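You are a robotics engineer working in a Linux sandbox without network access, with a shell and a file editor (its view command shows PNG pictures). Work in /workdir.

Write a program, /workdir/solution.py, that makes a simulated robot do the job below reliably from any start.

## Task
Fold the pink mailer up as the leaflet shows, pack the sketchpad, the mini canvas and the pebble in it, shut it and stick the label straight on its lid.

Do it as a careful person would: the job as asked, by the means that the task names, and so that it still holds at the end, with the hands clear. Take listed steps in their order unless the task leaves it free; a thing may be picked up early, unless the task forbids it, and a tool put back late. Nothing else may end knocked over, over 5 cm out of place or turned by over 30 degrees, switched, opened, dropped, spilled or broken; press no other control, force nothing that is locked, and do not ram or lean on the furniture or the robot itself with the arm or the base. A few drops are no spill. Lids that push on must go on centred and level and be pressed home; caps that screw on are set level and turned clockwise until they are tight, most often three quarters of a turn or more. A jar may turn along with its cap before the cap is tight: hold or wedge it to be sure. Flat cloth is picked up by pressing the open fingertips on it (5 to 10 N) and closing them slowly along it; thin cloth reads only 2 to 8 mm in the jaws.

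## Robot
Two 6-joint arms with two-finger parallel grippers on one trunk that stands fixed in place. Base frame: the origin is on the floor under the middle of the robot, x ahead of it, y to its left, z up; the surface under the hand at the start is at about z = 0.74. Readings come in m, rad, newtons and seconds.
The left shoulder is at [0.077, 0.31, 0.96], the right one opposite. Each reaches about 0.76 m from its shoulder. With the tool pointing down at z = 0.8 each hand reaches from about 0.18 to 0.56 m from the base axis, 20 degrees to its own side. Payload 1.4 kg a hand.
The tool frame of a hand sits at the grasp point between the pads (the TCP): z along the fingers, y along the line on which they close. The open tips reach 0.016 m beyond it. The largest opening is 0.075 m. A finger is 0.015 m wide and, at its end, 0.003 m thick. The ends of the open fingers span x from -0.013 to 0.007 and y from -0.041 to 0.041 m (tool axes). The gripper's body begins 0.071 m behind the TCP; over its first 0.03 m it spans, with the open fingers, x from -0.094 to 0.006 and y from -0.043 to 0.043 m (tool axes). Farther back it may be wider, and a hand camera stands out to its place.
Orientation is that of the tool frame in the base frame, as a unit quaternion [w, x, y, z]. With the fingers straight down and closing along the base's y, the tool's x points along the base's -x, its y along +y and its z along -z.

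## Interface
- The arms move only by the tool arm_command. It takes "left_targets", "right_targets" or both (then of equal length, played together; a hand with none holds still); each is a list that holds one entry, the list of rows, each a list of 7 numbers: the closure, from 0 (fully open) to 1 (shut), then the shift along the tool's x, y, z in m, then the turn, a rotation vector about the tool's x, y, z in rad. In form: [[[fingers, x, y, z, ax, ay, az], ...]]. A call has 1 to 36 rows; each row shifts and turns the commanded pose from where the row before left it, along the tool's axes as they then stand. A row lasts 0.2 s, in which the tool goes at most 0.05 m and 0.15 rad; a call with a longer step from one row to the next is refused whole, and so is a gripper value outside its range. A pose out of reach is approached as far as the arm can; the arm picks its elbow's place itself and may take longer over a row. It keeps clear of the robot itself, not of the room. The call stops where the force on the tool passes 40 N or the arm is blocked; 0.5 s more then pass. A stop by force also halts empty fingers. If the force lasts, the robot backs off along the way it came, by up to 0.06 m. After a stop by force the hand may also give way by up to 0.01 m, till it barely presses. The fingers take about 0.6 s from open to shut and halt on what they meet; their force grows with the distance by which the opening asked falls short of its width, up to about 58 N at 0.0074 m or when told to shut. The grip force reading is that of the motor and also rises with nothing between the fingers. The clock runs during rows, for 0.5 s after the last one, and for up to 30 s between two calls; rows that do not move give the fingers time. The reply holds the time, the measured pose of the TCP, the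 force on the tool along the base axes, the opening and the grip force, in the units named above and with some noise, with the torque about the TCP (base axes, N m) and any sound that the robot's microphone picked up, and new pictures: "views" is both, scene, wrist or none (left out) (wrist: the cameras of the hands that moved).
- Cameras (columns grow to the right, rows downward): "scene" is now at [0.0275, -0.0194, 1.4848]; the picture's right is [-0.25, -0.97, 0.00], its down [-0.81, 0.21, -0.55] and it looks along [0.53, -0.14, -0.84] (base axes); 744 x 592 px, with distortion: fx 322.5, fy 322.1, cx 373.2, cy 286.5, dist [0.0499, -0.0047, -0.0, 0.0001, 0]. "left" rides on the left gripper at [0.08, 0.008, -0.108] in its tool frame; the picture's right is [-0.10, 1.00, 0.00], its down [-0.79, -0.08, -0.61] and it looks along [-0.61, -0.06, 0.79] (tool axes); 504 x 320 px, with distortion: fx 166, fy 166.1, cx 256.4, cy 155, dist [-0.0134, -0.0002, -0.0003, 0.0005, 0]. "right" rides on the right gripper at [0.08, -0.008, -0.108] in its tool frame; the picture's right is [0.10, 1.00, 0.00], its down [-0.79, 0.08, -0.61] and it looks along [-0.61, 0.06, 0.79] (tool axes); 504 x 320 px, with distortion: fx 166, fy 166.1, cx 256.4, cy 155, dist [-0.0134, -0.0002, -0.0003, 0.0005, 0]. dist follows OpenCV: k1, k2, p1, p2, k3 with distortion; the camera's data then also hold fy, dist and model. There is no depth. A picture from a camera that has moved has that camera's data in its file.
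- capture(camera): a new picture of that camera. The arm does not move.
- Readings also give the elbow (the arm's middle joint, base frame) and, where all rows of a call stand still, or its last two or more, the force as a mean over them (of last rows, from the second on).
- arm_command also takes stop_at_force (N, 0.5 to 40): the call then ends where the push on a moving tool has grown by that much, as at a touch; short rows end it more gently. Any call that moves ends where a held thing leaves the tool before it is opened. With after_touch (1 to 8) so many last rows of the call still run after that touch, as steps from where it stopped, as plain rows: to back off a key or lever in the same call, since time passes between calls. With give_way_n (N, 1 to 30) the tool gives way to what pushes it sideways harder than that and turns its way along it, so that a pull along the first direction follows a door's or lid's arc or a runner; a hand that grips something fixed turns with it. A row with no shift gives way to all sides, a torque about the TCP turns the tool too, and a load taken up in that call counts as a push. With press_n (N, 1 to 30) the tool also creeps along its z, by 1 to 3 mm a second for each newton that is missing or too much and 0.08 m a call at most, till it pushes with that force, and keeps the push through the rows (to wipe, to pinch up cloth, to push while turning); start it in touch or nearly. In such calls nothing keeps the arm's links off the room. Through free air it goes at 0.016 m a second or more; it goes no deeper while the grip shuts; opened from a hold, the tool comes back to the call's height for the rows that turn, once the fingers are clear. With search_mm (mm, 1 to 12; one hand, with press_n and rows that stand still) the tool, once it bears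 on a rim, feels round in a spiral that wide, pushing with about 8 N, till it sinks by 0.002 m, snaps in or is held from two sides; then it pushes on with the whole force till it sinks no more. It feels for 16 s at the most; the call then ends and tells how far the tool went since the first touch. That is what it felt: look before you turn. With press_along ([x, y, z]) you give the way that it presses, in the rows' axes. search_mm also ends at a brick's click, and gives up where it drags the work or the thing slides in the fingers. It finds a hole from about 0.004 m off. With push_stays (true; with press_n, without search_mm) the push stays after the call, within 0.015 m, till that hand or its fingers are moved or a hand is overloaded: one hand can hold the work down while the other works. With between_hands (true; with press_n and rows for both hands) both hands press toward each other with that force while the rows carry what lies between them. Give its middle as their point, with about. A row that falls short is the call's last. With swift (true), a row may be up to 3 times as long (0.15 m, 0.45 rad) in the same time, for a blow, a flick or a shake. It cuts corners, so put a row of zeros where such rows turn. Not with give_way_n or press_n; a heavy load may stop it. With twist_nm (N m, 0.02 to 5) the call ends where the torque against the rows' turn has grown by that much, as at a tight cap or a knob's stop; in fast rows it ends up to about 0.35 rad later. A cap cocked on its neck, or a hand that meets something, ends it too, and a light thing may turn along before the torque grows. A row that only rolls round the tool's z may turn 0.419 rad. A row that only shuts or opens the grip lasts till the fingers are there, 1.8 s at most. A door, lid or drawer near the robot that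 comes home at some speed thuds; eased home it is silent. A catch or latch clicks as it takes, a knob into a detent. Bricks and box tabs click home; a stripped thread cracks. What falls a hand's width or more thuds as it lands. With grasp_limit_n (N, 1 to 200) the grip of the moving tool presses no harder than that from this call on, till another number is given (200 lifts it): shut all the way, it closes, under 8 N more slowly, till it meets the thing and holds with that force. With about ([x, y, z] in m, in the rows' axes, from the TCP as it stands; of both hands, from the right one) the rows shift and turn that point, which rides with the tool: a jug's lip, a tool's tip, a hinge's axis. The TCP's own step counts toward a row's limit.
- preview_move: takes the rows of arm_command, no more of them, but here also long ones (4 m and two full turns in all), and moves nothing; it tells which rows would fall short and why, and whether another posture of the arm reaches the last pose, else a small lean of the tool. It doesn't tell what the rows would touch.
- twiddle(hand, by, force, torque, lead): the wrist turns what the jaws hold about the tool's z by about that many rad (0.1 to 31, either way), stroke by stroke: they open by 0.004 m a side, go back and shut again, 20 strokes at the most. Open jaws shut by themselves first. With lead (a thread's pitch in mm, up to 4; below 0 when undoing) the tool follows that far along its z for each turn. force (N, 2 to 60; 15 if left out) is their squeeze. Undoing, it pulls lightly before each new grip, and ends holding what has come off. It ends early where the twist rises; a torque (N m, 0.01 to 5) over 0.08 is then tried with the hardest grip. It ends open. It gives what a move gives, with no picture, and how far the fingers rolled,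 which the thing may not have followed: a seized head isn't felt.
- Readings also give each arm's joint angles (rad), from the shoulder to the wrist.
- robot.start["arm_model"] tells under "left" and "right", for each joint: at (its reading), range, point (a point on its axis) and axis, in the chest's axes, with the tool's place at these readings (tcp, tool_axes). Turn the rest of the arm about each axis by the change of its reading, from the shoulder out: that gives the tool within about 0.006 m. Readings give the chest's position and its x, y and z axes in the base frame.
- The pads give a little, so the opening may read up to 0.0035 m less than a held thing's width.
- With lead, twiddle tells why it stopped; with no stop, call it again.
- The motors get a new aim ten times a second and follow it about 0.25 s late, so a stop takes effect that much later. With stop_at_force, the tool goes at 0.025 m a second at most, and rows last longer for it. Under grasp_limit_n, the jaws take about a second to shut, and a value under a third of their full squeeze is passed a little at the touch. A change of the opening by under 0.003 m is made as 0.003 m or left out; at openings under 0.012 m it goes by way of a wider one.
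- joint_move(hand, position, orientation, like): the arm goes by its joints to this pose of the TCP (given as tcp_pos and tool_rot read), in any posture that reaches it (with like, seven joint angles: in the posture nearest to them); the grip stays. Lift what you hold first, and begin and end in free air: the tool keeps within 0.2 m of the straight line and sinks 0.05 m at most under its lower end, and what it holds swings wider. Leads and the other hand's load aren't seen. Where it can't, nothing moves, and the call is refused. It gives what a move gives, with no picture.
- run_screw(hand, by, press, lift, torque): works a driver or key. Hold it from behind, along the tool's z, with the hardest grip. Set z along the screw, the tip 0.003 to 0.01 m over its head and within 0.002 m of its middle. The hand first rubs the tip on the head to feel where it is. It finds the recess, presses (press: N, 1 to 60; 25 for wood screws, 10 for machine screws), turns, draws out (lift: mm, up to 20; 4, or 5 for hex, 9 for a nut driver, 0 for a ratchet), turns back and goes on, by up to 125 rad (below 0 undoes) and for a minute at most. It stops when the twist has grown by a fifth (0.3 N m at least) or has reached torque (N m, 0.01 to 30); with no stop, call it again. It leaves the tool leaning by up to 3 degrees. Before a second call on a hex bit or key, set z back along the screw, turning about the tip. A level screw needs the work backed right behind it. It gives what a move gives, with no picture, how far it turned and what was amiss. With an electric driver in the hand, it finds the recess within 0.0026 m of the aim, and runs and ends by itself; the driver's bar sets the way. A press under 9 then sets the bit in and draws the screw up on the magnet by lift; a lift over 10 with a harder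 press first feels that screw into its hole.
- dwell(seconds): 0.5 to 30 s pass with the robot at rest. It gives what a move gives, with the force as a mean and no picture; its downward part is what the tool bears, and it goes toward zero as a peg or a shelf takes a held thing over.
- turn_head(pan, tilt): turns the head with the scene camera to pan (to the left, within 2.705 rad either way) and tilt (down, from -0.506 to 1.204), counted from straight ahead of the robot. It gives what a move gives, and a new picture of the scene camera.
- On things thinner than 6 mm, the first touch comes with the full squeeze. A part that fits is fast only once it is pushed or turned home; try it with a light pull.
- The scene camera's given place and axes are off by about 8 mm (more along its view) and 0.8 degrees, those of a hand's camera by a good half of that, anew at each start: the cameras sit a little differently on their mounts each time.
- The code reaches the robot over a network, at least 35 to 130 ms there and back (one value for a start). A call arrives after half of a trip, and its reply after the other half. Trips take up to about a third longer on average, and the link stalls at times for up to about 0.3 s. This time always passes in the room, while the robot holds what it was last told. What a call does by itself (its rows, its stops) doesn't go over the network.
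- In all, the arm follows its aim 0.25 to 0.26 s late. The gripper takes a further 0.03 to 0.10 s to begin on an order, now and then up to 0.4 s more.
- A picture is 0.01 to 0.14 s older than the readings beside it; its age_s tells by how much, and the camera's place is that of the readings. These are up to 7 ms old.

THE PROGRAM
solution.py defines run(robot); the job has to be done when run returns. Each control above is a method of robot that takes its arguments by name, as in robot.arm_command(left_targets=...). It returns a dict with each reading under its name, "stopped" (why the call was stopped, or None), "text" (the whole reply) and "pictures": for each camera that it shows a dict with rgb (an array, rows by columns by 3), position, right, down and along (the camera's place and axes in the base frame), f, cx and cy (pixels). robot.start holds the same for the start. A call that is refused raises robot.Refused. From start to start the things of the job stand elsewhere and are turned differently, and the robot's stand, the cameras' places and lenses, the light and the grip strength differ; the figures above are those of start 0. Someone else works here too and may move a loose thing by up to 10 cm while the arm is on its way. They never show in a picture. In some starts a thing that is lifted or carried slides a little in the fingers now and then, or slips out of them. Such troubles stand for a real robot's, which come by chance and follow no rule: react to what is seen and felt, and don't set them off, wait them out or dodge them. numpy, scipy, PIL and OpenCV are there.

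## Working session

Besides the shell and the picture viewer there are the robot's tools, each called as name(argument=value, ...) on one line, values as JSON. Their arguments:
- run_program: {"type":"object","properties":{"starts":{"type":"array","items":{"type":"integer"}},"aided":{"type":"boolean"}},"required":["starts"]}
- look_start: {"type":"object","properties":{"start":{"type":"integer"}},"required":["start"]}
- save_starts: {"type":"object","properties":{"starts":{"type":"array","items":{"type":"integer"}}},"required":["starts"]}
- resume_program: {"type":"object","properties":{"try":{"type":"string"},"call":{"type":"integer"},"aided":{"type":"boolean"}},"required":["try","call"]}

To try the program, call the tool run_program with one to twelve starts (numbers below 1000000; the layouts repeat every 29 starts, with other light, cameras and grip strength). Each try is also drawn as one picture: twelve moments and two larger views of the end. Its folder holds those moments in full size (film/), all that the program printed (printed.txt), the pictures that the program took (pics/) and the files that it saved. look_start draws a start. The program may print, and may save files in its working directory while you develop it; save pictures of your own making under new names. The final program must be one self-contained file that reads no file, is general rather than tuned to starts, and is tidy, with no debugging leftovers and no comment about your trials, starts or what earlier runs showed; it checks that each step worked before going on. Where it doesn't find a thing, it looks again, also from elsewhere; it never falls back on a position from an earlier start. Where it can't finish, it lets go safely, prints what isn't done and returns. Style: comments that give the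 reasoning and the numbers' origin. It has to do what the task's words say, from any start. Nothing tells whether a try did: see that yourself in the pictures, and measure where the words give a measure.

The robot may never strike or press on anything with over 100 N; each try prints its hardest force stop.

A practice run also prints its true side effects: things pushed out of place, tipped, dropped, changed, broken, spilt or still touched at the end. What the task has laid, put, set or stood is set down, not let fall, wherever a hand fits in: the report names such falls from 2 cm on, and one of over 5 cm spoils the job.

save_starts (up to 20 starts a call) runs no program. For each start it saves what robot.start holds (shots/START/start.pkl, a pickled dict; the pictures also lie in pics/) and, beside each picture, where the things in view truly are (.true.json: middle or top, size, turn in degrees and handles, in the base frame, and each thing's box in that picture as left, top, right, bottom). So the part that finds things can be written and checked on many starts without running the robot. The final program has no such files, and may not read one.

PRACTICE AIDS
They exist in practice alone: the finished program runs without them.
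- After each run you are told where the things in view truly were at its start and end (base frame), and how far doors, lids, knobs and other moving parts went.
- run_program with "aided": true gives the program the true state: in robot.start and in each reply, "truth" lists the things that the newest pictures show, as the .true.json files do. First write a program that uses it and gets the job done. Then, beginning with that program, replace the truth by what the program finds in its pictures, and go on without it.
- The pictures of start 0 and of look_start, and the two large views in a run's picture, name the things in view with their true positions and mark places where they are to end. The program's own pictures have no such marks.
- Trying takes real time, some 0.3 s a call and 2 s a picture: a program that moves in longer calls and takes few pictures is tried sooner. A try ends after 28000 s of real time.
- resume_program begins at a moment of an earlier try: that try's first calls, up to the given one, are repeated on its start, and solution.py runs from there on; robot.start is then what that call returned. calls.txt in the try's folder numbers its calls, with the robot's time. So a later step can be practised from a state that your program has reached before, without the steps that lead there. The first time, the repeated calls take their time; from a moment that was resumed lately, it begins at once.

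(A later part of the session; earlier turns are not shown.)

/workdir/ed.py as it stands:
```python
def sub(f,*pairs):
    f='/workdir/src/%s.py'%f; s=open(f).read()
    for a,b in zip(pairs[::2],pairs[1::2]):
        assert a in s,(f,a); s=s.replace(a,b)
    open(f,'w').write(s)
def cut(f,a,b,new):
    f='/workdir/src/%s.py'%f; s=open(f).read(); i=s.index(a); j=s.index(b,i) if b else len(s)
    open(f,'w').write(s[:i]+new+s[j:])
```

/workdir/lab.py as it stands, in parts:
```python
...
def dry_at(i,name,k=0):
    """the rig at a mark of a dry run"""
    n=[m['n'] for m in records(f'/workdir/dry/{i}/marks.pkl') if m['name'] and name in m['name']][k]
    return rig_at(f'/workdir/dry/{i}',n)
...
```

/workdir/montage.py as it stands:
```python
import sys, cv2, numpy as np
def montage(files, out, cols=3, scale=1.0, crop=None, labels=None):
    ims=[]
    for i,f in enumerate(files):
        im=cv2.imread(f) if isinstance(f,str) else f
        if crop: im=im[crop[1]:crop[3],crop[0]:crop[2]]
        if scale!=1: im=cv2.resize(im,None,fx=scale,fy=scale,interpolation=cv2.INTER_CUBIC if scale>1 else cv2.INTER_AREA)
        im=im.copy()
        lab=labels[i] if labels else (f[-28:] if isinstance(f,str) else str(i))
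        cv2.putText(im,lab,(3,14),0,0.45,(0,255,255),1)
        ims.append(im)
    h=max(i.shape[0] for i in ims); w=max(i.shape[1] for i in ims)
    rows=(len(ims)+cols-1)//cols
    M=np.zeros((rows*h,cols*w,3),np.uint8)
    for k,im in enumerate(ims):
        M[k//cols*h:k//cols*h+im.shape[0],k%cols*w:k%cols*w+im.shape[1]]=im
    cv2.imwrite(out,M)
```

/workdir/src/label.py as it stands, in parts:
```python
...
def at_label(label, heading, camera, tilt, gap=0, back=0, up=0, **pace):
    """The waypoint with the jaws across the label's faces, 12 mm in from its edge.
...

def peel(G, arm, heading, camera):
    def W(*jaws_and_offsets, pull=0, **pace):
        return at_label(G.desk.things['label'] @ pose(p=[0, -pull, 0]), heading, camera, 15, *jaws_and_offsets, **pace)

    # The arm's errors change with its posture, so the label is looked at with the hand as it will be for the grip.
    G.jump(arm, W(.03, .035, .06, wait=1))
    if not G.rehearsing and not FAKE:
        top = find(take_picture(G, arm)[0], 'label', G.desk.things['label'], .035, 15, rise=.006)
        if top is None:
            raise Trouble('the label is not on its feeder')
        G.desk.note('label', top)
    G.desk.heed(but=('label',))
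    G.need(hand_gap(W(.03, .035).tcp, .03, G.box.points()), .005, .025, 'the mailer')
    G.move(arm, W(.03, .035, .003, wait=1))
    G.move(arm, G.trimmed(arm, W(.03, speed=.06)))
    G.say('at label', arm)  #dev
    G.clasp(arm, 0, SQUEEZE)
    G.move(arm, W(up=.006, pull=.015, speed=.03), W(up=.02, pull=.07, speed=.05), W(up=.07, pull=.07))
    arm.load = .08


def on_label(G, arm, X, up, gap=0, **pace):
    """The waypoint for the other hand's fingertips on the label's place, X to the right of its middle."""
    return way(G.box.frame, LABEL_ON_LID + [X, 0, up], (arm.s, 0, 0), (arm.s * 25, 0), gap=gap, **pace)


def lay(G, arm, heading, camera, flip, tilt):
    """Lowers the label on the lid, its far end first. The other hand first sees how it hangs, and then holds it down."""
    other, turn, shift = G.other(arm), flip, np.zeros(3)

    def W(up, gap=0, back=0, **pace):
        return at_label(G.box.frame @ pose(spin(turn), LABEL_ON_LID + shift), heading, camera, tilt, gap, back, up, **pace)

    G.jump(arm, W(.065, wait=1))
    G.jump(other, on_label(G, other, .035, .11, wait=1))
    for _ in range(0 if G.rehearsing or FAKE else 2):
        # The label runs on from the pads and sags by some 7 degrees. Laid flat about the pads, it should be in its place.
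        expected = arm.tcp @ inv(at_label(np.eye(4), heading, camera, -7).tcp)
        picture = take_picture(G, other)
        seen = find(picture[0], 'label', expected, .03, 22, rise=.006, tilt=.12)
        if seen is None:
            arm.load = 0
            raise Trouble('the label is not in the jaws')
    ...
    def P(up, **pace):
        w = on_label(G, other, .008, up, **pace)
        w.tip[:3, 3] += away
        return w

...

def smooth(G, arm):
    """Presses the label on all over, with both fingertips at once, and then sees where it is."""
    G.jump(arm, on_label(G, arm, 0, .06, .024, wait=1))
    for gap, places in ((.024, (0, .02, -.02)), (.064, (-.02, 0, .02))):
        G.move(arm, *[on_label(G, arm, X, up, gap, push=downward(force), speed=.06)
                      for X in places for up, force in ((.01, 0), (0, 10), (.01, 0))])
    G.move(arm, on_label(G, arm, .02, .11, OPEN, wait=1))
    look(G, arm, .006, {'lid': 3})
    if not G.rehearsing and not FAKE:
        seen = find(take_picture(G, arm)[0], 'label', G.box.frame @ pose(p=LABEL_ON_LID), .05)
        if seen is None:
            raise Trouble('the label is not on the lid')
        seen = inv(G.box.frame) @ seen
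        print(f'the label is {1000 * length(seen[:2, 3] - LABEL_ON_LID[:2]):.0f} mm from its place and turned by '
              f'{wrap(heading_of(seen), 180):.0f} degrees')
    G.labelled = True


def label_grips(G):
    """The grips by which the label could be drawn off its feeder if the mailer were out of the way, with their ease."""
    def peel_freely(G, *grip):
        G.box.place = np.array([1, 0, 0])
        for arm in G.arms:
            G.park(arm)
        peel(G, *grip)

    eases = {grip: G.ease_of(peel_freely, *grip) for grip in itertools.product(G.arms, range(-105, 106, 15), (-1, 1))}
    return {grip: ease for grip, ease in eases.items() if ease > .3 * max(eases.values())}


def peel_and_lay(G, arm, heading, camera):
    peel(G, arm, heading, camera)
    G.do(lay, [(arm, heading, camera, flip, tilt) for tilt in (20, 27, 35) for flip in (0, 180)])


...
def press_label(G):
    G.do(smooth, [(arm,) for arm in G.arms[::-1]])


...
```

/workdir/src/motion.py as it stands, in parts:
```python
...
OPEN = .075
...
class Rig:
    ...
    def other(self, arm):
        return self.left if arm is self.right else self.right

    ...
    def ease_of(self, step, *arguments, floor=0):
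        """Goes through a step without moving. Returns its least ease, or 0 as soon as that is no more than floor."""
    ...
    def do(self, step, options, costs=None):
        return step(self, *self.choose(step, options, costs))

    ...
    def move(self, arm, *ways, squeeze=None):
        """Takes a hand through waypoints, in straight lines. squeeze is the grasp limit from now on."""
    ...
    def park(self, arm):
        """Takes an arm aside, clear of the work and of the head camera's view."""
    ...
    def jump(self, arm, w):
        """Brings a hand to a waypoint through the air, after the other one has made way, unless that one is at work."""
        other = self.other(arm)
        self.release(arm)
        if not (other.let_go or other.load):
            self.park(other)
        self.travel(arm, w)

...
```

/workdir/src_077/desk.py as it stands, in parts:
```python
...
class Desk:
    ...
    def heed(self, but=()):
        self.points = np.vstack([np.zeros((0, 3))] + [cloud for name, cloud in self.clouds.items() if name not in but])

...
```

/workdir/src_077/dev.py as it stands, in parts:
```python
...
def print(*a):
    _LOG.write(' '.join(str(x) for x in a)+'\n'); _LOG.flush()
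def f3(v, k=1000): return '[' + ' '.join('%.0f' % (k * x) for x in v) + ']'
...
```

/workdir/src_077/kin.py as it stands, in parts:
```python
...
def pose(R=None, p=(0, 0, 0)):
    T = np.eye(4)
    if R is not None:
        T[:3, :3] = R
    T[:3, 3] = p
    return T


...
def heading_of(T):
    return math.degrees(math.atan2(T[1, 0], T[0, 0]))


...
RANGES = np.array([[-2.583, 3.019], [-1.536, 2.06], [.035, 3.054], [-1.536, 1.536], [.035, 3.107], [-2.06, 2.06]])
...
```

```bash
cd /workdir && cat dry.py dryall.sh lg.sh mk.py && cat lab.py | head -150 && nproc
```

```text
"""Kinematics-only stand-in for the robot: checks reach of a program offline. dry.py START -> dry/START/log.txt"""
import sys, pickle, json, os, time
exec(open('/workdir/src/kin.py').read())
def truth(i):
    return list({x['name']:x for c in ['scene','left','right'] for x in json.load(open(f'/workdir/shots/{i}/pics/000_{c}.true.json'))['things']}.values())
class Fake:
    class Refused(Exception): pass
    def __init__(S,i):
        S.start=pickle.load(open(f'/workdir/shots/{i}/start.pkl','rb')); S.start['truth']=truth(i); S.t=0
        S.T={k:linkage(s,np.delete(S.start[k+'_joint angles'],2)).tool for k,s in (('left',-1),('right',1))}; S.g=dict(left=.075,right=.075)
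    def reply(S):
        r=dict(S.start,stopped=None,text='',t=S.t,pictures={})
        for k,s in (('left',-1),('right',1)): r[k+'_joint angles']=np.insert(joints(s,S.T[k]),2,0).tolist(); r[k+'_opening']=S.g[k]
        return r
    def arm_command(S,left_targets=None,right_targets=None,**k):
        for s,rows in (('left',left_targets),('right',right_targets)):
            for row in rows[0] if rows else []:
                assert length(np.array(row[1:4]))<=.05 and length(np.array(row[4:]))<=.15
                S.T[s]=S.T[s]@pose(rot(row[4:]),row[1:4]); S.g[s]=.075*(1-row[0])
        S.t+=.6+.2*len((left_targets or right_targets)[0]); return S.reply()
    def __getattr__(S,n): return lambda **k: S.reply()
if __name__=='__main__':
    i=int(sys.argv[1]); os.makedirs(f'/workdir/dry/{i}',exist_ok=True); os.chdir(f'/workdir/dry/{i}')
    g={}; exec(compile(open('/workdir/solution.py').read(),'solution.py','exec'),g)
    if len(sys.argv)>2:
        import cProfile,pstats; cProfile.run('g["run"](Fake(i))','prof'); pstats.Stats('prof').sort_stats('tottime').print_stats(14)
    else: g['run'](Fake(i))
#!/bin/bash
# dryall.sh [starts]: dry runs, one line each
cd /workdir; S=${@:-$(seq 0 19)}
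echo $S | tr ' ' '\n' | xargs -P2 -I{} sh -c 'OMP_NUM_THREADS=1 OPENBLAS_NUM_THREADS=1 timeout 500 python3 dry.py {}'
for i in $S; do echo "$i: $(grep '^==' dry/$i/log.txt | tail -1 | cut -d'|' -f2 | cut -d'[' -f1) drags $(grep -c '^> drag\|^> carry' dry/$i/log.txt) routes $(grep -c ^ROUTE dry/$i/log.txt) minease $(grep -o 'ease [0-9.]* .*' dry/$i/log.txt | sort | head -1 | cut -c6-) | $(grep -v '^ \.\|^>\|^==\|^ROUTE' dry/$i/log.txt | tail -2 | tr '\n' ';' | cut -c1-130)"; done
#!/bin/bash
# lg.sh [N]: the newest run's log without the per-move lines; lg.sh A B: per-move lines of calls A..B
cd /workdir; r=${R:-$(ls -d runs/*|tail -1)}
if [ $# = 2 ]; then awk -v a=$1 -v b=$2 '/^ \./{n=substr($1,2)+0} n>=a&&n<=b' $r/log.txt | cut -c1-${W:-130}
else grep -v '^ \.' $r/log.txt | cut -c1-${W:-150} | tail -n ${1:-200}; fi
#!/usr/bin/env python3
"""mk.py [final] [from=RUN_startS:CALL] [stop=words] [say=0] [exp]"""
import sys,glob,pickle,base64,re,os,py_compile
os.chdir('/workdir'); opt=dict(a.split('=',1) if '=' in a else (a,1) for a in sys.argv[1:])
src=''.join(open('src/%s.py'%f).read() for f in 'kin model motion sight desk place fold pack shut label main'.split() if os.path.exists('src/%s.py'%f))
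if 'final' in opt:
    src=''.join(l for l in src.splitlines(True) if not l.rstrip().endswith('#dev')).replace(' and not FAKE','').replace(' or FAKE','')
else:
    if 'exp' in opt: src+=open('exp.py').read()
    src+=open('src/dev.py').read()
    if 'stop' in opt: src+='STOP_AT=%r\n'%opt['stop']
    if 'lost' in opt: src+='LOST_MAX=%s\n'%opt['lost']
    if opt.get('say')=='0': src+='SAY=False\n'
    if 'from' in opt:
        r,n=opt['from'].split(':'); run=glob.glob('runs/%s*'%r)[0]; f=open(run+'/marks.pkl','rb'); got=None
        while True:
            try: m=pickle.load(f)
            except EOFError: break
            if m['n']==int(n): got=m
        src+='import base64\nSTATE=pickle.loads(base64.b64decode(%r))\n'%base64.b64encode(pickle.dumps(got)).decode()
        print('resume',run[5:],'call',got['n'],got['name'])
open('solution.py','w').write(src); py_compile.compile('solution.py',doraise=True); print('built',len(src.splitlines()))
"""offline helpers: pictures of runs with their truth"""
import glob,json,pickle,re,sys,time,os
_d=os.getcwd(); os.makedirs('/tmp/lab',exist_ok=True); os.chdir('/tmp/lab')
exec(compile(''.join(open(f'/workdir/src/{f}.py').read() for f in 'kin model motion sight desk place fold pack shut label main dev'.split() if os.path.exists(f'/workdir/src/{f}.py')),'lab_src','exec'))
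os.chdir(_d); print=builtins.print
from montage import montage
np.set_printoptions(precision=2,suppress=True,linewidth=150)
def records(path):
    f=open(path,'rb'); o=[]
    while True:
        try: o.append(pickle.load(f))
        except EOFError: return o
def pic(fn):
    c=json.load(open(fn.replace('.png','.json'))); c['rgb']=cv2.imread(fn)[...,::-1].copy(); return c
def truth(i):
    return {x['name']:x for c in ['scene','left','right'] for x in json.load(open(f'/workdir/shots/{i}/pics/000_{c}.true.json'))['things']}
def rig_at(run,n=None):
    """the rig as it was at a mark of that run"""
    m=[m for m in records(run+'/marks.pkl') if n is None or m['n']<=n][-1]
    G=Rig.__new__(Rig); vars(G).update(m['extra']); G.box=Mailer((0,0,0)); vars(G.box).update(m['box']); G.desk=Desk(); vars(G.desk).update(m['desk'])
    G.arms=G.left,G.right=Arm.__new__(Arm),Arm.__new__(Arm)
    for a,d in zip(G.arms,m['arms']): vars(a).update(d); a.aim=Way(None,TIP,0); vars(a.aim).update(d['aim'])
    G.robot=type('R',(),dict(tr=m['tr'],n=m['n'],fresh=set()))(); return G
def dry_at(i,name,k=0):
    """the rig at a mark of a dry run"""
    n=[m['n'] for m in records(f'/workdir/dry/{i}/marks.pkl') if m['name'] and name in m['name']][k]
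    return rig_at(f'/workdir/dry/{i}',n)
def area(G,work,xs,ys,yaws,clear=False):
    """a map of ease (0-9) or of the first letter of what is in the way"""
    code={'out of reach':'r','a joint ends':'j','the wrist is singular':'w','the trunk':'t','the other arm':'a','the table':'T','other things':'o','the mailer':'m','the card meets things':'c',"the table's edge":'e'}
    if clear: G.desk.clouds={}; G.desk.put('x',[(2,2,2)]); G.desk.outline=np.float32([[0,-1],[0,1],[1,1],[1,-1]])
    for a in G.arms: a.let_go=a.hold=None
    def at(G,p):
        for a in G.arms: G.park(a)
        G.box.place=np.array(p,float); weigh_place(G,G.box.frame); work(G)
    print('yaw '+' '.join(('x=%.2f'%x).ljust(len(ys)) for x in xs),'y',ys[0],ys[-1])
    for yaw in yaws:
        row=[]
        for x in xs:
            s=''
            for y in ys:
                e=G.ease_of(at,(x,y,yaw)); s+=str(min(9,int(e*10))) if e>0 else code.get(G.why,'?')
            row.append(s.ljust(6))
        print('%4d'%yaw,*row)
def history(run,name,a=0,b=9999):
    """true angle of a panel whenever it changed"""
    o=[];last=None
    for n,_,_,d in records(run+'/rec.pkl'):
        for t in d.get('truth') or []:
            if t['name']=='pink mailer '+name and a<=n<=b and (last is None or abs(t['now']-last)>1.5): last=t['now']; o.append('%d:%.0f'%(n,last))
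    return ' '.join(o)
def text(run,n): return ' | '.join(l for l in [r for r in records(run+'/rec.pkl') if r[0]==n][0][3]['text'].split('\n') if not l.startswith(('t:','left_','right_','chest','head')))
def relook(run,n,loose={},guesses=({},),slide=.004,bend={},true=True):
    """repeats the look of call n from the last mark's state (with the true place and angles known before, if true)"""
    G=rig_at(run,n); recs=records(run+'/rec.pkl'); k,name,kw,d=[r for r in recs if r[0]==n][0]
    for m,_,_,r in recs:
        if m<=n:
            for t in r.get('truth') or []: G.robot.tr[t['name']]=t
            for a in G.arms:
                if a.side+'_opening' in r: a.read(r)
    G.robot.fresh={TRUE[t['name'][12:]] for t in d.get('truth') or [] if t['name'][12:] in TRUE}; G.robot.n=n
    cam=kw.get('camera','scene'); fn=sorted(glob.glob(run+'/pics/*_%s.png'%cam))
    count=sum(cam in r[3]['pictures'] for r in recs if r[0]<=n); p=dict(d['pictures'][cam],rgb=cv2.imread(fn[count-1])[...,::-1].copy())
    G.call=lambda c,**k:{'pictures':{cam:p}}
    if true: G.box.place=true_place(G); G.box.bend(true_angles(G))
    G.box.bend(bend); t=time.time(); sight(G,None if cam=='scene' else G.arms[cam=='right'],slide,loose,guesses); print('   %.1f s'%(time.time()-t)); return G
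def blame(G,work,place,clear=False):
    """rehearses without giving up and lists the waypoints' worst eases by source line"""
    import traceback
    if clear: G.desk.clouds={}; G.desk.put('x',[(2,2,2)])
    for a in G.arms: a.let_go=a.hold=None
    out={}; need=Rig.need; weigh=Rig.weigh; cur=[None]
    def n(S,room,least,plenty,why):
        e=(room-least)/(plenty-least); fr=[f for f in traceback.extract_stack() if f.filename=='lab_src' and f.name not in('move','weigh','jump','travel','need','do','ease_of','choose')][-1]
        k=(fr.name,fr.lineno,why)
        if e<.5 and e<out.get(k,(9,))[0]: out[k]=(e,cur[0])
    def w(S,arm,x): cur[0]=arm.side[0]+f3(apply(inv(S.box.frame),x.tip[:3,3])); weigh(S,arm,x)
    Rig.need,Rig.weigh=n,w
    def at(G):
        for a in G.arms: G.park(a)
        G.box.place=np.array(place,float); weigh_place(G,G.box.frame); work(G)
    try: G.ease_of(at)
    finally: Rig.need,Rig.weigh=need,weigh
    print(place,'; '.join('%s %s %.2f %s'%(k[0],k[2],*v) for k,v in out.items()))
2
```

```bash
cd /workdir && cat src/dev.py | cut -c1-220
```

```text
import pickle, time, builtins, os
_LOG=open('log.txt','w'); _T0=time.time(); INFO={}; FAKE=False; STATE=None; STOP_AT=None; SAY=True; LOST_MAX=99
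def print(*a):
    _LOG.write(' '.join(str(x) for x in a)+'\n'); _LOG.flush()
def f3(v, k=1000): return '[' + ' '.join('%.0f' % (k * x) for x in v) + ']'
TRUE={'front wall':'front','back wall':'back','lid':'lid','tuck flap':'tuck'}
for _w,_s in(('left',-1),('right',1)):
    for _a,_b in {'front ear':'front ear','back ear':'back ear','outer wall':'outer','wall top':'top','inner wall':'inner','lid wing':'wing'}.items(): TRUE[_w+' '+_a]=(_b,_s)
def short(n): return n if isinstance(n,str) else 'LR'[n[1]>0]+''.join(w[0] for w in n[0].split())
class Rec:
    def __init__(S,robot):
        S._r=robot; S.start=robot.start; S.Refused=robot.Refused; S._f=open('rec.pkl','wb'); S.tr={}; S.n=0; S.t=0; S.fresh=set(); S._log('start',{},robot.start)
    def _log(S,n,k,r):
        d={a:b for a,b in r.items() if a!='pictures'}; S.t=r.get('t',S.t)
        d['pictures']={c:{a:b for a,b in p.items() if a!='rgb'} for c,p in r.get('pictures',{}).items()}
        for t in r.get('truth') or []: S.tr[t['name']]=t
        if d['pictures']: S.fresh={TRUE[t['name'][12:]] for t in r.get('truth') or [] if t['name'][12:] in TRUE}
        if not FAKE: pickle.dump((S.n,n,k,d),S._f); S._f.flush()
    def __getattr__(S,n):
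        f=getattr(S._r,n)
        def g(**k):
            r=f(**k); S.n+=1; S._log(n,k,r); return r
        return g
def true_angles(G): return {TRUE[k[12:]]:t['now'] for k,t in G.robot.tr.items() if k[12:] in TRUE and 'now' in t}
def true_place(G):
    m=G.robot.tr.get('pink mailer'); return None if m is None else np.array([*m['centre'][:2],m['yaw']])
def trace(G,a,reply):
    M=G.box.frame; R=M[:3,:3].T; tip=apply(a.tcp,a.aim.at)
    snd=[l for l in reply['text'].split('\n') if not l.startswith(('t:','left','right','chest','head'))]
    print(' .%d'%G.robot.n,a.side[0],f3(apply(inv(M),tip)),'e',f3(R@a.lag),f3(R@rotvec(a.tcp[:3,:3]@a.aim.tip[:3,:3].T),57.3),'F',f3(R@reply[a.side+'_force'],1),'g%.1f/%.0f'%(a.opening*1000,reply[a.side+'_finger_force'])
def _arg(a):
    if isinstance(a,Arm): return a.side[0].upper()
    if callable(a): return a.__name__
    if isinstance(a,(np.ndarray,tuple)): return '('+' '.join(map(_arg,a))+')'
    return a if isinstance(a,str) else '%.3g'%a
def trace_choice(G,step,best):
    if G.rehearsing: return
    e=G.ease_of(step,*best); print('>',step.__name__,*map(_arg,best),*(['ease %.2f'%(e-G.slack),G.why] if e<1 else []),'SLACK'*(G.slack>0))
def trace_route(G,arm,route,most):
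    if most<-.004: print('ROUTE',arm.side,G.robot.n,'%.0f mm'%(most*1000),len(set(route)))
def trace_look(G,arm,view,fit,loose,good,d9):
    ta=true_angles(G); m=true_place(G); b=G.box; fresh=G.robot.fresh
    d=f3(b.place*[1,1,.001]) if m is None else 'dm[%.0f %.0f %.0f]'%((b.place[0]-m[0])*1000,(b.place[1]-m[1])*1000,wrap(b.place[2]-m[2]))
    print('look%d'%G.robot.n,'s' if arm is None else arm.side[0],'' if good else 'BAD','%d/%d'%(fit.hits,fit.misses),d,'d'+f3(d9[6:]*[1,1,.001]),'h'+f3(d9[:3])+'%.1f'%np.degrees(length(d9[3:6])),
          ' '.join('%s=%.0f'%(short(n),b.angle[n])+('(%.0f)'%ta[n] if n in fresh else '') for n in NAMES if n in loose or (n in fresh and abs(ta[n]-b.angle[n])>7)))
    im=cv2.resize(view.rgb[...,::-1].astype(np.uint8),None,fx=1.5,fy=1.5,interpolation=cv2.INTER_CUBIC)
    for p,h,ms in zip(*INFO.get((fit.hits,fit.misses),([],[],[]))): cv2.circle(im,tuple(np.round(((p+.5)*1.5-.5)*16).astype(int).tolist()),16,(0,255,255) if h else (0,0,255) if ms else (255,0,0),-1,cv2.LINE_AA,4)
    INFO.clear(); cv2.imwrite('look%03d.jpg'%G.robot.n,im)
def trace_find(view,name,top,share):
    t=_G[0].robot.tr.get(name) if _G else None
    print('find',_G[0].robot.n if _G else '',name,'%.2f'%share,f3(top[:3,3]),'%.0f'%heading_of(top),'' if t is None else 'err'+f3(top[:2,3]-t['centre'][:2])+'%.0f'%wrap(heading_of(top)-t['yaw'],90))
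def trace_chart(G,rgb,grid):
    im=np.ascontiguousarray(rgb[...,::-1].astype(np.uint8)); px=lambda P:np.round((np.asarray(P)[:,:2]-grid[0,0])/.005).astype(np.int32)
    cv2.polylines(im,[px(G.desk.outline)],True,(255,255,255),1)
    for n,c in G.desk.clouds.items():
        for p in px(c): cv2.circle(im,tuple(p.tolist()),0,{'leaflet':(255,0,0),'board':(0,255,255),'clutter':(0,0,255)}.get(n,(255,0,255)),-1)
    cv2.imwrite('chart.png',np.rot90(im[:,50:250])[:,::-1])
def _say(G,txt,*arms):
    if G.rehearsing or FAKE or not SAY or not G.robot.tr: return
    o={}
    for a in arms:
        G.robot.capture(camera=a.side); ta=true_angles(G); o.update({short(n):round(ta[n]) for n in G.robot.fresh if abs(ta[n]-G.box.angle[n])>4})
    m=G.robot.tr['pink mailer']; print(txt,' '.join('%s=%s'%kv for kv in sorted(o.items())),'dm'+f3((true_place(G)-G.box.place)*[1,1,.001]),'tilt %d'%m['tilt'] if m['tilt']>1 else '')
Rig.say=_say
_G=[]; _MK=open('marks.pkl','wb')
class Stop(Exception): pass
def _mark(G,name,tries=None,lost=None):
    if G.rehearsing: return
    arms=[{k:(vars(v) if k=='aim' else None if k in('let_go','put_back') else v) for k,v in vars(a).items()} for a in G.arms]
    extra={k:v for k,v in vars(G).items() if k not in('robot','left','right','arms','box','desk')}
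    pickle.dump(dict(name=name,n=G.robot.n,arms=arms,box=vars(G.box),desk=vars(G.desk),extra=extra,tr=G.robot.tr,tries=dict(tries or {}),lost=lost and lost.__name__),_MK); _MK.flush()
    print('== %s | call %d t %.0f real %.0f'%(name,G.robot.n,G.robot.t,time.time()-_T0),f3(G.box.place*[1,1,.001]))
    if STOP_AT and name and STOP_AT in name: raise Stop
    if lost and tries['looking round']>=LOST_MAX: raise Stop
Rig.mark=_mark
_Rig_init=Rig.__init__
def _init(G,robot):
    global FAKE
    FAKE=type(robot).__name__=='Fake'
    if STATE:
        pic=dict(rgb=np.zeros((9,9,3)),along=[0,0,1],right=[1,0,0],position=[0,0,0],f=1,cx=1,cy=1)
        robot.start['pictures']=dict(left=pic,right=pic)
        for d in STATE['arms']:
            robot.start.setdefault(d['side']+'_opening',d['opening']); robot.start.setdefault(d['side']+'_joint angles',np.insert(d['q'],2,0))
    _Rig_init(G,Rec(robot)); _G.append(G)
Rig.__init__=_init
def begin(G,tries,lost):
    if STATE:
        for a,d in zip(G.arms,STATE['arms']):
            vars(a).update(d); a.aim=Way(None,TIP,0); vars(a.aim).update(d['aim'])
            if FAKE: G.robot._r.T[a.side]=a.told
            if a.hold: a.let_go=side_release(G,a,*a.hold)
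        vars(G.box).update(STATE['box']); vars(G.desk).update(STATE['desk']); vars(G).update(STATE['extra']); G.robot.tr=dict(STATE['tr'],**({} if FAKE else G.robot.tr))
        G.robot.n=STATE['n']; lost=STATE['lost'] and globals()[STATE['lost']]
    return G,tries,lost
def fake_survey(G):
    if G.desk.outline is not None: return
    t=G.robot.tr; G.box.place=true_place(G); view=View(G.robot.start['pictures']['scene'])
    for n,k in KINDS.items(): G.desk.note(n,pose(spin(t[n]['yaw']),[*t[n]['centre'][:2],TABLE+(LABEL_HEIGHT if n=='label' else BOARD+k.height)]))
    G.desk.board=G.desk.things['label']@pose(p=[0,-.069,0]); chart_table(G,view)
    x0=G.desk.outline[:,0].min(); G.desk.outline=np.float32([[x0,-.9],[x0,G.desk.outline[:,1].max()],[1,G.desk.outline[:,1].max()],[1,-.9]])
    G.desk.put('board',apply(G.desk.board,block(.16,.36,-.076,-.075,step=.015)))
    G.desk.put('leaflet',[(x0+.47,y,TABLE+z) for y in np.arange(-.4,.1,.015) for z in np.arange(0,.3,.04)])
    G.desk.put('clutter',[(x,-.68,TABLE+z) for x in np.arange(.3,.8,.015) for z in (0,.05)])
_run=run
def run(robot):
    import traceback
    try: _run(robot)
    except Stop: pass
    except Exception: print('CRASH',traceback.format_exc()[-900:])
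def trace_packed(G,arm,name):
    if G.rehearsing or FAKE or not G.robot.tr: return
    G.robot.capture(camera=arm.side); t=G.robot.tr; M=on_table(*true_place(G))
    print('packed',name,f3(apply(inv(M),t[name]['centre'])),'%.0f'%wrap(t[name]['yaw']-heading_of(M),90),'tilt %d'%t[name].get('tilt',0))
def trace_label(G,flat,seen):
    t=G.robot.tr.get('label'); s=inv(G.box.frame)@seen
    print('label flat',f3(flat[:3,3]),'%.1f'%wrap(heading_of(flat),180),'seen',f3(s[:3,3]),'%.1f'%wrap(heading_of(s),180),'tilt %.0f'%np.degrees(np.arccos(s[2,2])),
          *(['true',f3(apply(inv(on_table(*true_place(G))),t['centre'])),'%.1f'%wrap(t['yaw']-true_place(G)[2],180),t.get('tilt')] if t else []))
```

```bash
cd /workdir && cat src/shut.py
```

```text
# ------------------------------------------------------------------------------------------------------------ the lid
#
# The lid stands upright on the back wall at an angle of 0, and is shut at 90.

LID_LENGTH = .1151


def on_lid(lid, along, depth=0):
    """Y and Z of the point so far along the lid from its crease and so deep on its inner side."""
    return np.array([.059, .064]) + polar(along, 90 + lid) - polar(depth, lid)


def on_tuck(lid, tuck, r, off=0):
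    """The same for the point r along the tuck flap and off its outer face."""
    return on_lid(lid, LID_LENGTH + r * cos(tuck) + off * sin(tuck), r * sin(tuck) - off * cos(tuck))


def glance(G, arm, s, loose):
    """Looks at the box from beside its lid."""
    def from_there(G, lean, Y):
        G.jump(arm, way(G.box.frame, [s * .17, Y, .15], FRONT, (s * lean, 0), gap=.05, wait=1))

    G.do(from_there, [(lean, Y) for Y in (.04, 0) for lean in (45, 30)])
    look(G, arm, .004, loose)


def at_tuck(box, s, slant):
    """Makes waypoints for a grip on the tuck flap's end s."""
    def W(lid, tuck, gap=0, back=0, **pace):
        flap = box.frame @ pose(rot([math.radians(lid + tuck), 0, 0]), [s * .056, *on_tuck(lid, tuck, .02)])
        return Way(flap @ pose(axes([-s * cos(slant), 0, -sin(slant)], -UP)), TIP + back * UP, gap, **pace)
    return W


def grip_tuck(G, arm, s, W, gap):
    glance(G, arm, s, {'lid': 3, 'tuck': 3, ('wing', s): 4})
    lid, tuck = G.box.angle['lid'], G.box.angle['tuck']
    G.jump(arm, W(lid, tuck, gap + .005, .1))
    G.move(arm, W(lid, tuck, gap, .04, wait=1))
    G.move(arm, G.trimmed(arm, W(lid, tuck, gap, speed=.1)))
    G.clasp(arm, 0)
    confirm_grip(G, arm, 'the tuck flap')
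    return lid, tuck


def fold_tuck(G, arm, s, slant, last):
    """Grips the tuck flap from its end and rolls it over; it then rests at about 44 degrees."""
    W, rest = at_tuck(G.box, s, slant), 44
    lid, tuck = grip_tuck(G, arm, s, W, .045)
    G.box.expect({'lid': 4, 'tuck': 6}, {'tuck': rest})
    G.move(arm, *[W(lid - 6 * u, tuck + (last - tuck) * u, turn=.55) for u in np.linspace(0, 1, 7)[1:]])
    G.say('tuck', arm)  #dev
    confirm_grip(G, arm, 'the tuck flap', most=.008)
    G.move(arm, W(lid, (rest + last) / 2), W(lid, rest + 12), W(lid, rest + 12, .035), W(lid, rest + 12, .035, .1))
    G.box.bend({'tuck': rest})
    G.box.expect({})


def raise_lid(G, arm, s, slant):
    """Stands a lid that has sprung open again up by its tuck flap. A push along the lid keeps the box from sliding."""
    W = at_tuck(G.box, s, slant)
    lid, tuck = grip_tuck(G, arm, s, W, .024)
    G.box.expect({'lid': 6, 'tuck': 6}, {'lid': 12}, {'lid': 25})
    G.move(arm, *[W(a, tuck, push=G.box.frame[:3, :3] @ [0, *-polar(3, 90 + a)], speed=.08) for a in np.linspace(lid, 2, 6)[1:]])
    G.say('raised', arm)  #dev
    G.move(arm, W(10, tuck), W(10, tuck, .024), W(10, tuck, .024, .06))
    check(G, arm, .01)


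def fold_wing(G, arm, s, lean, twist):
    """Sweeps a wing in with one finger and pinches it against the lid with the other one behind that.

    A wing has to rest at 88 to 95 degrees: with less it lands on the side wall, with more it is in the tuck flap's way.
    Only a bend to about 168 degrees leaves that much, and the jaws' gap sets this bend whatever the arm's error.
    """
    box, name = G.box, ('wing', s)

    def V(X, depth, gap, along=.064, lid=0, push=(0, 0, 0), **pace):
        # X and depth are those of the front finger's pad.
        w = way(box.frame @ pose(spin(s * twist), [s * X, *on_lid(box.angle['lid'] + lid, along, depth)]), (0, 0, 0), (-s, 0, 0),
                (s * lean, 0), FRONT, gap, **pace)
        w.push = box.frame[:3, :3] @ np.asarray(push, float)
        return w

    def W(wing, off=.005, r=.04, force=0, up=0, **pace):
        return V(.082 + r * cos(wing) + off * sin(wing), r * sin(wing) - off * cos(wing), .062, np.interp(wing, (40, 100), (.054, .064)) + up,
                 push=force * np.array([-s * sin(wing), -cos(wing), 0]), **pace)

    G.jump(arm, W(box.angle[name], .015, .085, up=.045, wait=1))
    look(G, arm, loose={'lid': 3, name: 5})
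    start = box.angle[name]
    # An unbroken crease takes up to 5.5 N and pushes the lid along before it gives. A wing that is nearly there is pinched harder.
    fresh, tight = start < 15, np.interp(start, (70, 86), (.014, .011))
    sweep = [W(a, force=np.interp(a, (0, 24, 50, 100), (2, 5.5, 4, 3.5) if fresh else (1, 2, 3, 3.5)),
               lid=fresh * np.interp(a, (0, 24, 50, 90), (2, 12, 7, 0)), speed=.07) for a in np.linspace(start, 108, 2 + round((108 - start) / 14))]
    box.expect({'lid': 4, name: 7}, {name: 90}, {name: 62}, {name: 30})
    G.move(arm, W(start, .022, .07, up=.02), W(start, .022, speed=.1), *sweep, V(.066, .042, .046, push=(-3 * s, 0, 0), wait=1),
           V(.048, .037, .038, push=(-6 * s, 0, 0), speed=.06, wait=1), V(.042, tight - .0015, tight, speed=.05, wait=2))
    G.say('pinched', arm)  #dev
    G.move(arm, V(.05, .036, .046, speed=.08), V(.062, .064, OPEN, speed=.1), V(.1, .064, OPEN, .08), V(.14, .064, OPEN, .11, wait=1))
    check(G, arm)


def at_lid(G, arm, X, lean):
    """Makes waypoints with one fingertip at p and the other at q (Y and Z), and a push down and towards the back."""
    def W(p, q, share=.5, down=0, back=0, speed=.07, **pace):
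        return pair(G.box.frame, [X, *p], [X, *q], (arm.s, 0, 0), (arm.s * lean, 0), share, push=(0, back, -down), speed=speed, **pace)
    return W


def wedge(W, lid, tuck, r, *push, **pace):
    """The fingertips on the lid and on the tuck flap; r tells how far each is from the crease between the two."""
    return W(on_lid(lid, LID_LENGTH - r[0], -.002), on_tuck(lid, tuck, r[1], .002), .5, *push, turn=.45, **pace)


def over_tuck(W, lid, tuck, r, force=0, up=0, **pace):
    """One fingertip on the tuck flap, and the other one level with it behind the lid."""
    q = on_tuck(lid, tuck, r[1], .002) + [0, up]
    return W(q + [min(OPEN, r[1] + .024), 0], q, .8, force, force / 4, **pace)


def enter_wedge(G, arm, W, r, give):
    """Presses the tuck flap down with one fingertip and brings the other one behind the lid.

    On the way the lid leans forward by `give` degrees. The fingertip follows that, or it would slide towards the crease.
    """
    box, force = G.box, .085 / r[1]
    G.jump(arm, over_tuck(W, box.angle['lid'], box.angle['tuck'], r, up=.055, speed=.2, wait=1))
    look(G, arm, .006, {'lid': 4, 'tuck': 6, ('wing', -1): 2, ('wing', 1): 2})
    lid, rest = box.angle['lid'], min(box.angle['tuck'], 70)
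    G.move(arm, over_tuck(W, lid, rest, r, up=.02),
           *[over_tuck(W, lid + more * give, tuck, r, share * force)
             for more, tuck, share in ((0, rest, 0), (.8, rest + 14, .35), (1, 90, .7), (.8, 104, .9))],
           wedge(W, lid + .7 * give, 110, r, force, force / 4, wait=1))
    box.bend({'lid': lid + give, 'tuck': 105})


def depth_of_wedge(G, arm, usual):
    """How far from the crease the fingertips are on the V, by their gap and by the V's angle in a picture."""
    box = G.box
    if G.rehearsing or FAKE:
        return usual, usual
    look(G, arm, .005, {'lid': 6, 'tuck': 8}, [{}, {'tuck': 90}, {'tuck': 125}, {'tuck': 70, 'lid': box.angle['lid'] + 10}])
    if box.angle['tuck'] < 85:
        raise Trouble('the tuck flap has slipped from the jaws')
    return np.full(2, np.clip((arm.opening - CARD) / 2 / cos(box.angle['tuck'] / 2), .02, .044))


def break_lid(G, arm, X, lean):
    """Breaks the lid's crease, which gives with a jerk at 23 degrees. Pressed down by a narrow V, the box doesn't slide."""
    W, r = at_lid(G, arm, X, lean), (.019, .028)
    G.box.expect({'lid': 6, 'tuck': 8}, {'lid': 15, 'tuck': 56}, {'lid': 0, 'tuck': 56}, {'lid': 28, 'tuck': 56})
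    enter_wedge(G, arm, W, r, 6)
    G.say('entry', arm)  #dev
    G.move(arm, wedge(W, 14, 112, r, 5, 0), wedge(W, 22, 112, r, 5, -.8), wedge(W, 28, 112, r, 3, 0))
    G.say('broken', arm)  #dev
    G.move(arm, wedge(W, 16, 108, r, 1.5, .5), over_tuck(W, 16, 85, r), over_tuck(W, 16, 55, r), over_tuck(W, 16, 55, r, up=.055, wait=1))
    check(G, arm, .006)


def shut_lid(G, arm, X, lean):
    """One fingertip behind the lid and one on the tuck flap squeeze the two into a V and swing that down.

    With the lid at 60 degrees, the flap's end passes inside the front wall if it is bent by 106 degrees or more. It then
    springs against that wall and so keeps the lid shut, unless it has been bent much farther. The V creeps out of the jaws
    and pushes the box along, so pictures keep its angle right.
    """
    box, W, bend = G.box, at_lid(G, arm, X, lean), 118

    def on_top(lid, slope=8, gap=.06, force=0, off=0, speed=.05, **pace):
        p = on_lid(lid, LID_LENGTH - r[0], -.002 - off)
        return W(p, p - polar(gap, slope), 0, force, speed=speed, **pace)

    box.expect({'lid': 5, 'tuck': 8}, dict.fromkeys(('lid', 'tuck', ('wing', -1), ('wing', 1)), 90),
               *[{'lid': lid, 'tuck': tuck} for lid in (49, 25, 10) for tuck in (45, 68)])
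    enter_wedge(G, arm, W, (.044, .044), 15)
    for usual, lid in (.038, 40), (.033, 53):
        r = depth_of_wedge(G, arm, usual)
        G.move(arm, wedge(W, min(lid - 5, box.angle['lid']), bend, r, 2, .5), wedge(W, lid, bend, r, 1.8, .4))
        box.bend({'lid': lid + 2, 'tuck': 112})
    r = depth_of_wedge(G, arm, .03)
    G.move(arm, wedge(W, 55, bend, r, 1.8, .4), wedge(W, 64, bend, r, 1.5, .3), wedge(W, 69, 110, r, 1.5))
    G.say('in', arm)  #dev
    G.move(arm, on_top(74, 25, .05, 1.5), on_top(79, 12, force=2), on_top(90, force=4, speed=.04), on_top(90, force=14, wait=2),
           on_top(90, off=.003), on_top(90, off=.03), on_top(90, off=.12, speed=.2, wait=1))
    check(G, arm, .008)


def tuck_in(G):
    G.do(fold_tuck, [(G.left, -1, slant, last) for last in (115, 108) for slant in (0, 10)])


def lid_up(G):
    G.do(raise_lid, [(arm, arm.s, slant) for slant in (0, 10, 20) for arm in G.arms])


def wing_in(G, s):
    G.do(fold_wing, [(G.arms[s > 0], s, 40, twist) for twist in (12, 16, 8, 20, 4)])


def shut_box(G):
    postures = [(arm, arm.s * X, lean) for arm in G.arms[::-1] for X in (0, .025) for lean in (25, 33, 15)]
    if G.box.angle['lid'] < 4:
        G.do(break_lid, postures)
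    G.do(shut_lid, postures)
```

```bash
cd /workdir && cat > t14.py <<'E'
from lab import *
import lab
lab.FAKE=True
print(np.degrees(RANGES).round())
def peel2(G, arm, heading, camera, tilt, up):
    def W(*jaws_and_offsets, pull=0, **pace):
        return at_label(G.desk.things['label'] @ pose(p=[0, -pull, 0]), heading, camera, tilt, *jaws_and_offsets, **pace)
    G.box.place = np.array([1, 0, 0])
    for a in G.arms: G.park(a)
    G.jump(arm, W(.03, .035, up, wait=1))
    G.desk.heed(but=('label',))
    G.move(arm, W(.03, .035, .003, wait=1),W(.03, speed=.06))
    G.move(arm, W(up=.006, pull=.015, speed=.03), W(up=.02, pull=.07, speed=.05), W(up=up, pull=.07))
for i in (3,4,15,16,6,18):
    G=dry_at(i,'shutting'); L=G.desk.things['label']; print(i,f3(L[:3,3]),round(heading_of(L)))
    for a in G.arms: a.let_go=a.hold=None
    for tilt,up in ((15,.06),(15,.04),(8,.04),(24,.04)):
        o=[]
        for arm in G.arms:
            for cam in (-1,1):
                s=''
                for h in range(-120,121,15):
                    e=G.ease_of(peel2,arm,h,cam,tilt,up); s+=str(min(9,int(e*10))) if e>0 else '.'
                o.append(s)
        print('  ',tilt,up,*o)
E
python3 t14.py
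```

```text
[[-148.  173.]
 [ -88.  118.]
 [   2.  175.]
 [ -88.   88.]
 [   2.  178.]
 [-118.  118.]]
3 [365 128 821] 83
   15 0.06 ...............00 ................. ..1.............. .245.............
   15 0.04 ..............000 ................. ..1.............. .245.............
   8 0.04 ................0 ................. ...3............. .145.............
   24 0.04 ..............4.. ................. ................. ..45.............
4 [494 114 821] 121
   15 0.06 .............3420 ..............1.. ................. .................
   15 0.04 .............3420 ..............1.. ................. .................
   8 0.04 ..............4.. ................. ................. .................
   24 0.04 .............54.. ................. ................. .................
15 [449 147 821] -18
   15 0.06 ................. .....1........... ........65....... .......7774......
   15 0.04 ................. .....1........... ........65....... .......7774......
   8 0.04 ................. ................. .........7....... .......177.......
   24 0.04 ................. .....77.......... .......56........ .....377677......
16 [340 109 821] 109
   15 0.06 .............03.. ................. ................. 023..............
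   15 0.04 .............03.. ................. ................. 023..............
   8 0.04 ................. ................. .0............... 13...............
   24 0.04 ............654.. ................. ................. ..3..............
6 [499 158 821] 125
   15 0.06 .............242. ................. ................. .................
   15 0.04 .............242. ................. ................. .................
   8 0.04 ..............4.. ................. ................. .................
   24 0.04 .............54.. ................. ................. .................
18 [381 252 821] 121
   15 0.06 ..............02. ................. ................. .................
   15 0.04 ..............02. ................. ................. .................
   8 0.04 ................. ................. .0............... .................
   24 0.04 .............54.. ................. ................. .................
```

```bash
cd /workdir && cat > e.py <<'E'
from ed import *
sub('label','''def peel(G, arm, heading, camera):
    def W(*jaws_and_offsets, pull=0, **pace):
        return at_label(G.desk.things['label'] @ pose(p=[0, -pull, 0]), heading, camera, 15, *jaws_and_offsets, **pace)
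''','''def peel(G, arm, heading, camera, tilt):
    def W(*jaws_and_offsets, pull=0, **pace):
        return at_label(G.desk.things['label'] @ pose(p=[0, -pull, 0]), heading, camera, tilt, *jaws_and_offsets, **pace)
''',
'G.jump(arm, W(.03, .035, .06, wait=1))','G.jump(arm, W(.03, .035, .09 - tilt / 500, wait=1))',
'W(up=.07, pull=.07))','W(up=.05, pull=.07))',
'''def on_label(G, arm, X, up, gap=0, **pace):''','''def on_label(G, arm, lean, X, up, gap=0, **pace):''',
'(arm.s * 25, 0), gap=gap','(arm.s * lean, 0), gap=gap',
'def lay(G, arm, heading, camera, flip, tilt):','def lay(G, arm, heading, camera, flip, tilt, lean):',
'G.jump(other, on_label(G, other, .035, .11, wait=1))','G.jump(other, on_label(G, other, lean, other.s * (lean - 25) / 500 + .035, .11, wait=1))',
'w = on_label(G, other, .008, up, **pace)','w = on_label(G, other, lean, .008, up, **pace)',
'def smooth(G, arm):','def smooth(G, arm, lean):',
'G.jump(arm, on_label(G, arm, 0, .06, .024, wait=1))','G.jump(arm, on_label(G, arm, lean, 0, .06, .024, wait=1))',
'on_label(G, arm, X, up, gap, push','on_label(G, arm, lean, X, up, gap, push',
'on_label(G, arm, .02, .11, OPEN, wait=1)','on_label(G, arm, lean, .02, .11, OPEN, wait=1)',
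'''    eases = {grip: G.ease_of(peel_freely, *grip) for grip in itertools.product(G.arms, range(-105, 106, 15), (-1, 1))}
    return {grip: ease for grip, ease in eases.items() if ease > .3 * max(eases.values())}
''','''    grips = {}
    for grip in itertools.product(G.arms, range(-120, 121, 15), (-1, 1)):
        ease, tilt = max((G.ease_of(peel_freely, *grip, tilt) * weight, tilt) for tilt, weight in ((15, 1), (24, .8)))
        grips[(*grip, tilt)] = ease
    return {grip: ease for grip, ease in grips.items() if ease > .25 * max(grips.values())}
''',
'''def peel_and_lay(G, arm, heading, camera):
    peel(G, arm, heading, camera)
    G.do(lay, [(arm, heading, camera, flip, tilt) for tilt in (20, 27, 35) for flip in (0, 180)])
''','''def peel_and_lay(G, arm, heading, camera, tilt):
    peel(G, arm, heading, camera, tilt)
    G.do(lay, [(arm, heading, camera, flip, dip, lean) for lean in (25, 42) for dip in (20, 27, 35) for flip in (0, 180)])
''',
'G.do(smooth, [(arm,) for arm in G.arms[::-1]])','G.do(smooth, [(arm, lean) for lean in (25, 42) for arm in G.arms[::-1]])')
E
python3 e.py && ./mk.py && time ./dryall.sh 3 15 4 16; for i in 3 15 4 16; do grep -A14 'shutting the lid' dry/$i/log.txt | grep -v '^ \.' | head -0; grep -v '^ \.' dry/$i/log.txt | tail -11 | cut -c1-130; done
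```

```text
built 2666
3:  call 281 t 760 real 73  drags 6 routes 2 minease 0.20 other things  | done;
15:  call 276 t 761 real 164  drags 8 routes 2 minease 0.00 the card meets things  | done;
4:  call 288 t 769 real 57  drags 6 routes 1 minease 0.04 other things  | done;
16:  call 282 t 768 real 65  drags 8 routes 1 minease 0.45 a joint ends  | done;
== shutting the lid | call 250 t 669 real 56 [385 -97 -103]
> bring_there (0.385 -0.0974 -103) ease 0.42 other things 
> break_lid R 0 25 
> shut_lid R 0 25 
== laying the label | call 263 t 708 real 72 [385 -97 -103]
> peel_and_lay L 90 -1 24 ease 0.42 other things 
> lay L 90 -1 180 27 25 
== pressing the label on | call 276 t 738 real 73 [385 -97 -103]
> smooth R 25 
== None | call 281 t 760 real 73 [385 -97 -103]
done
> bring_there (0.43 -0.11 -96) ease 0.00 the card meets things 
> carry R 1 -30 (0.43 -0.11 -96) ease 0.00 the card meets things 
> break_lid R 0 33 ease 0.67 a joint ends 
> shut_lid R 0 25 
== laying the label | call 258 t 704 real 163 [428 -114 -97]
> peel_and_lay L -45 1 24 ease 0.52 the other arm 
> lay L -45 1 0 35 42 
== pressing the label on | call 271 t 738 real 164 [428 -114 -97]
> smooth R 25 
== None | call 276 t 761 real 164 [428 -114 -97]
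done
== shutting the lid | call 257 t 674 real 53 [426 -127 -103]
> bring_there (0.426 -0.127 -103) ease 0.43 out of reach 
> break_lid R 0 33 
> shut_lid R 0 25 
== laying the label | call 270 t 712 real 56 [426 -127 -103]
> peel_and_lay L 90 -1 15 ease 0.43 out of reach 
> lay L 90 -1 180 27 25 ease 0.61 out of reach 
== pressing the label on | call 283 t 746 real 56 [426 -127 -103]
> smooth R 25 
== None | call 288 t 769 real 57 [426 -127 -103]
done
> bring_there (0.37 -0.11 -96) ease 0.55 the lid 
> carry L -1 -38 (0.37 -0.11 -96) ease 0.74 the trunk 
> break_lid R 0 25 
> shut_lid R 0 25 
== laying the label | call 264 t 714 real 64 [371 -104 -95]
> peel_and_lay L 75 -1 24 ease 0.55 other things 
> lay L 75 -1 180 27 25 
== pressing the label on | call 277 t 746 real 65 [371 -104 -95]
> smooth R 25 
== None | call 282 t 768 real 65 [371 -104 -95]
done
real	3m16.099s
user	5m57.271s
sys	0m0.480s
```

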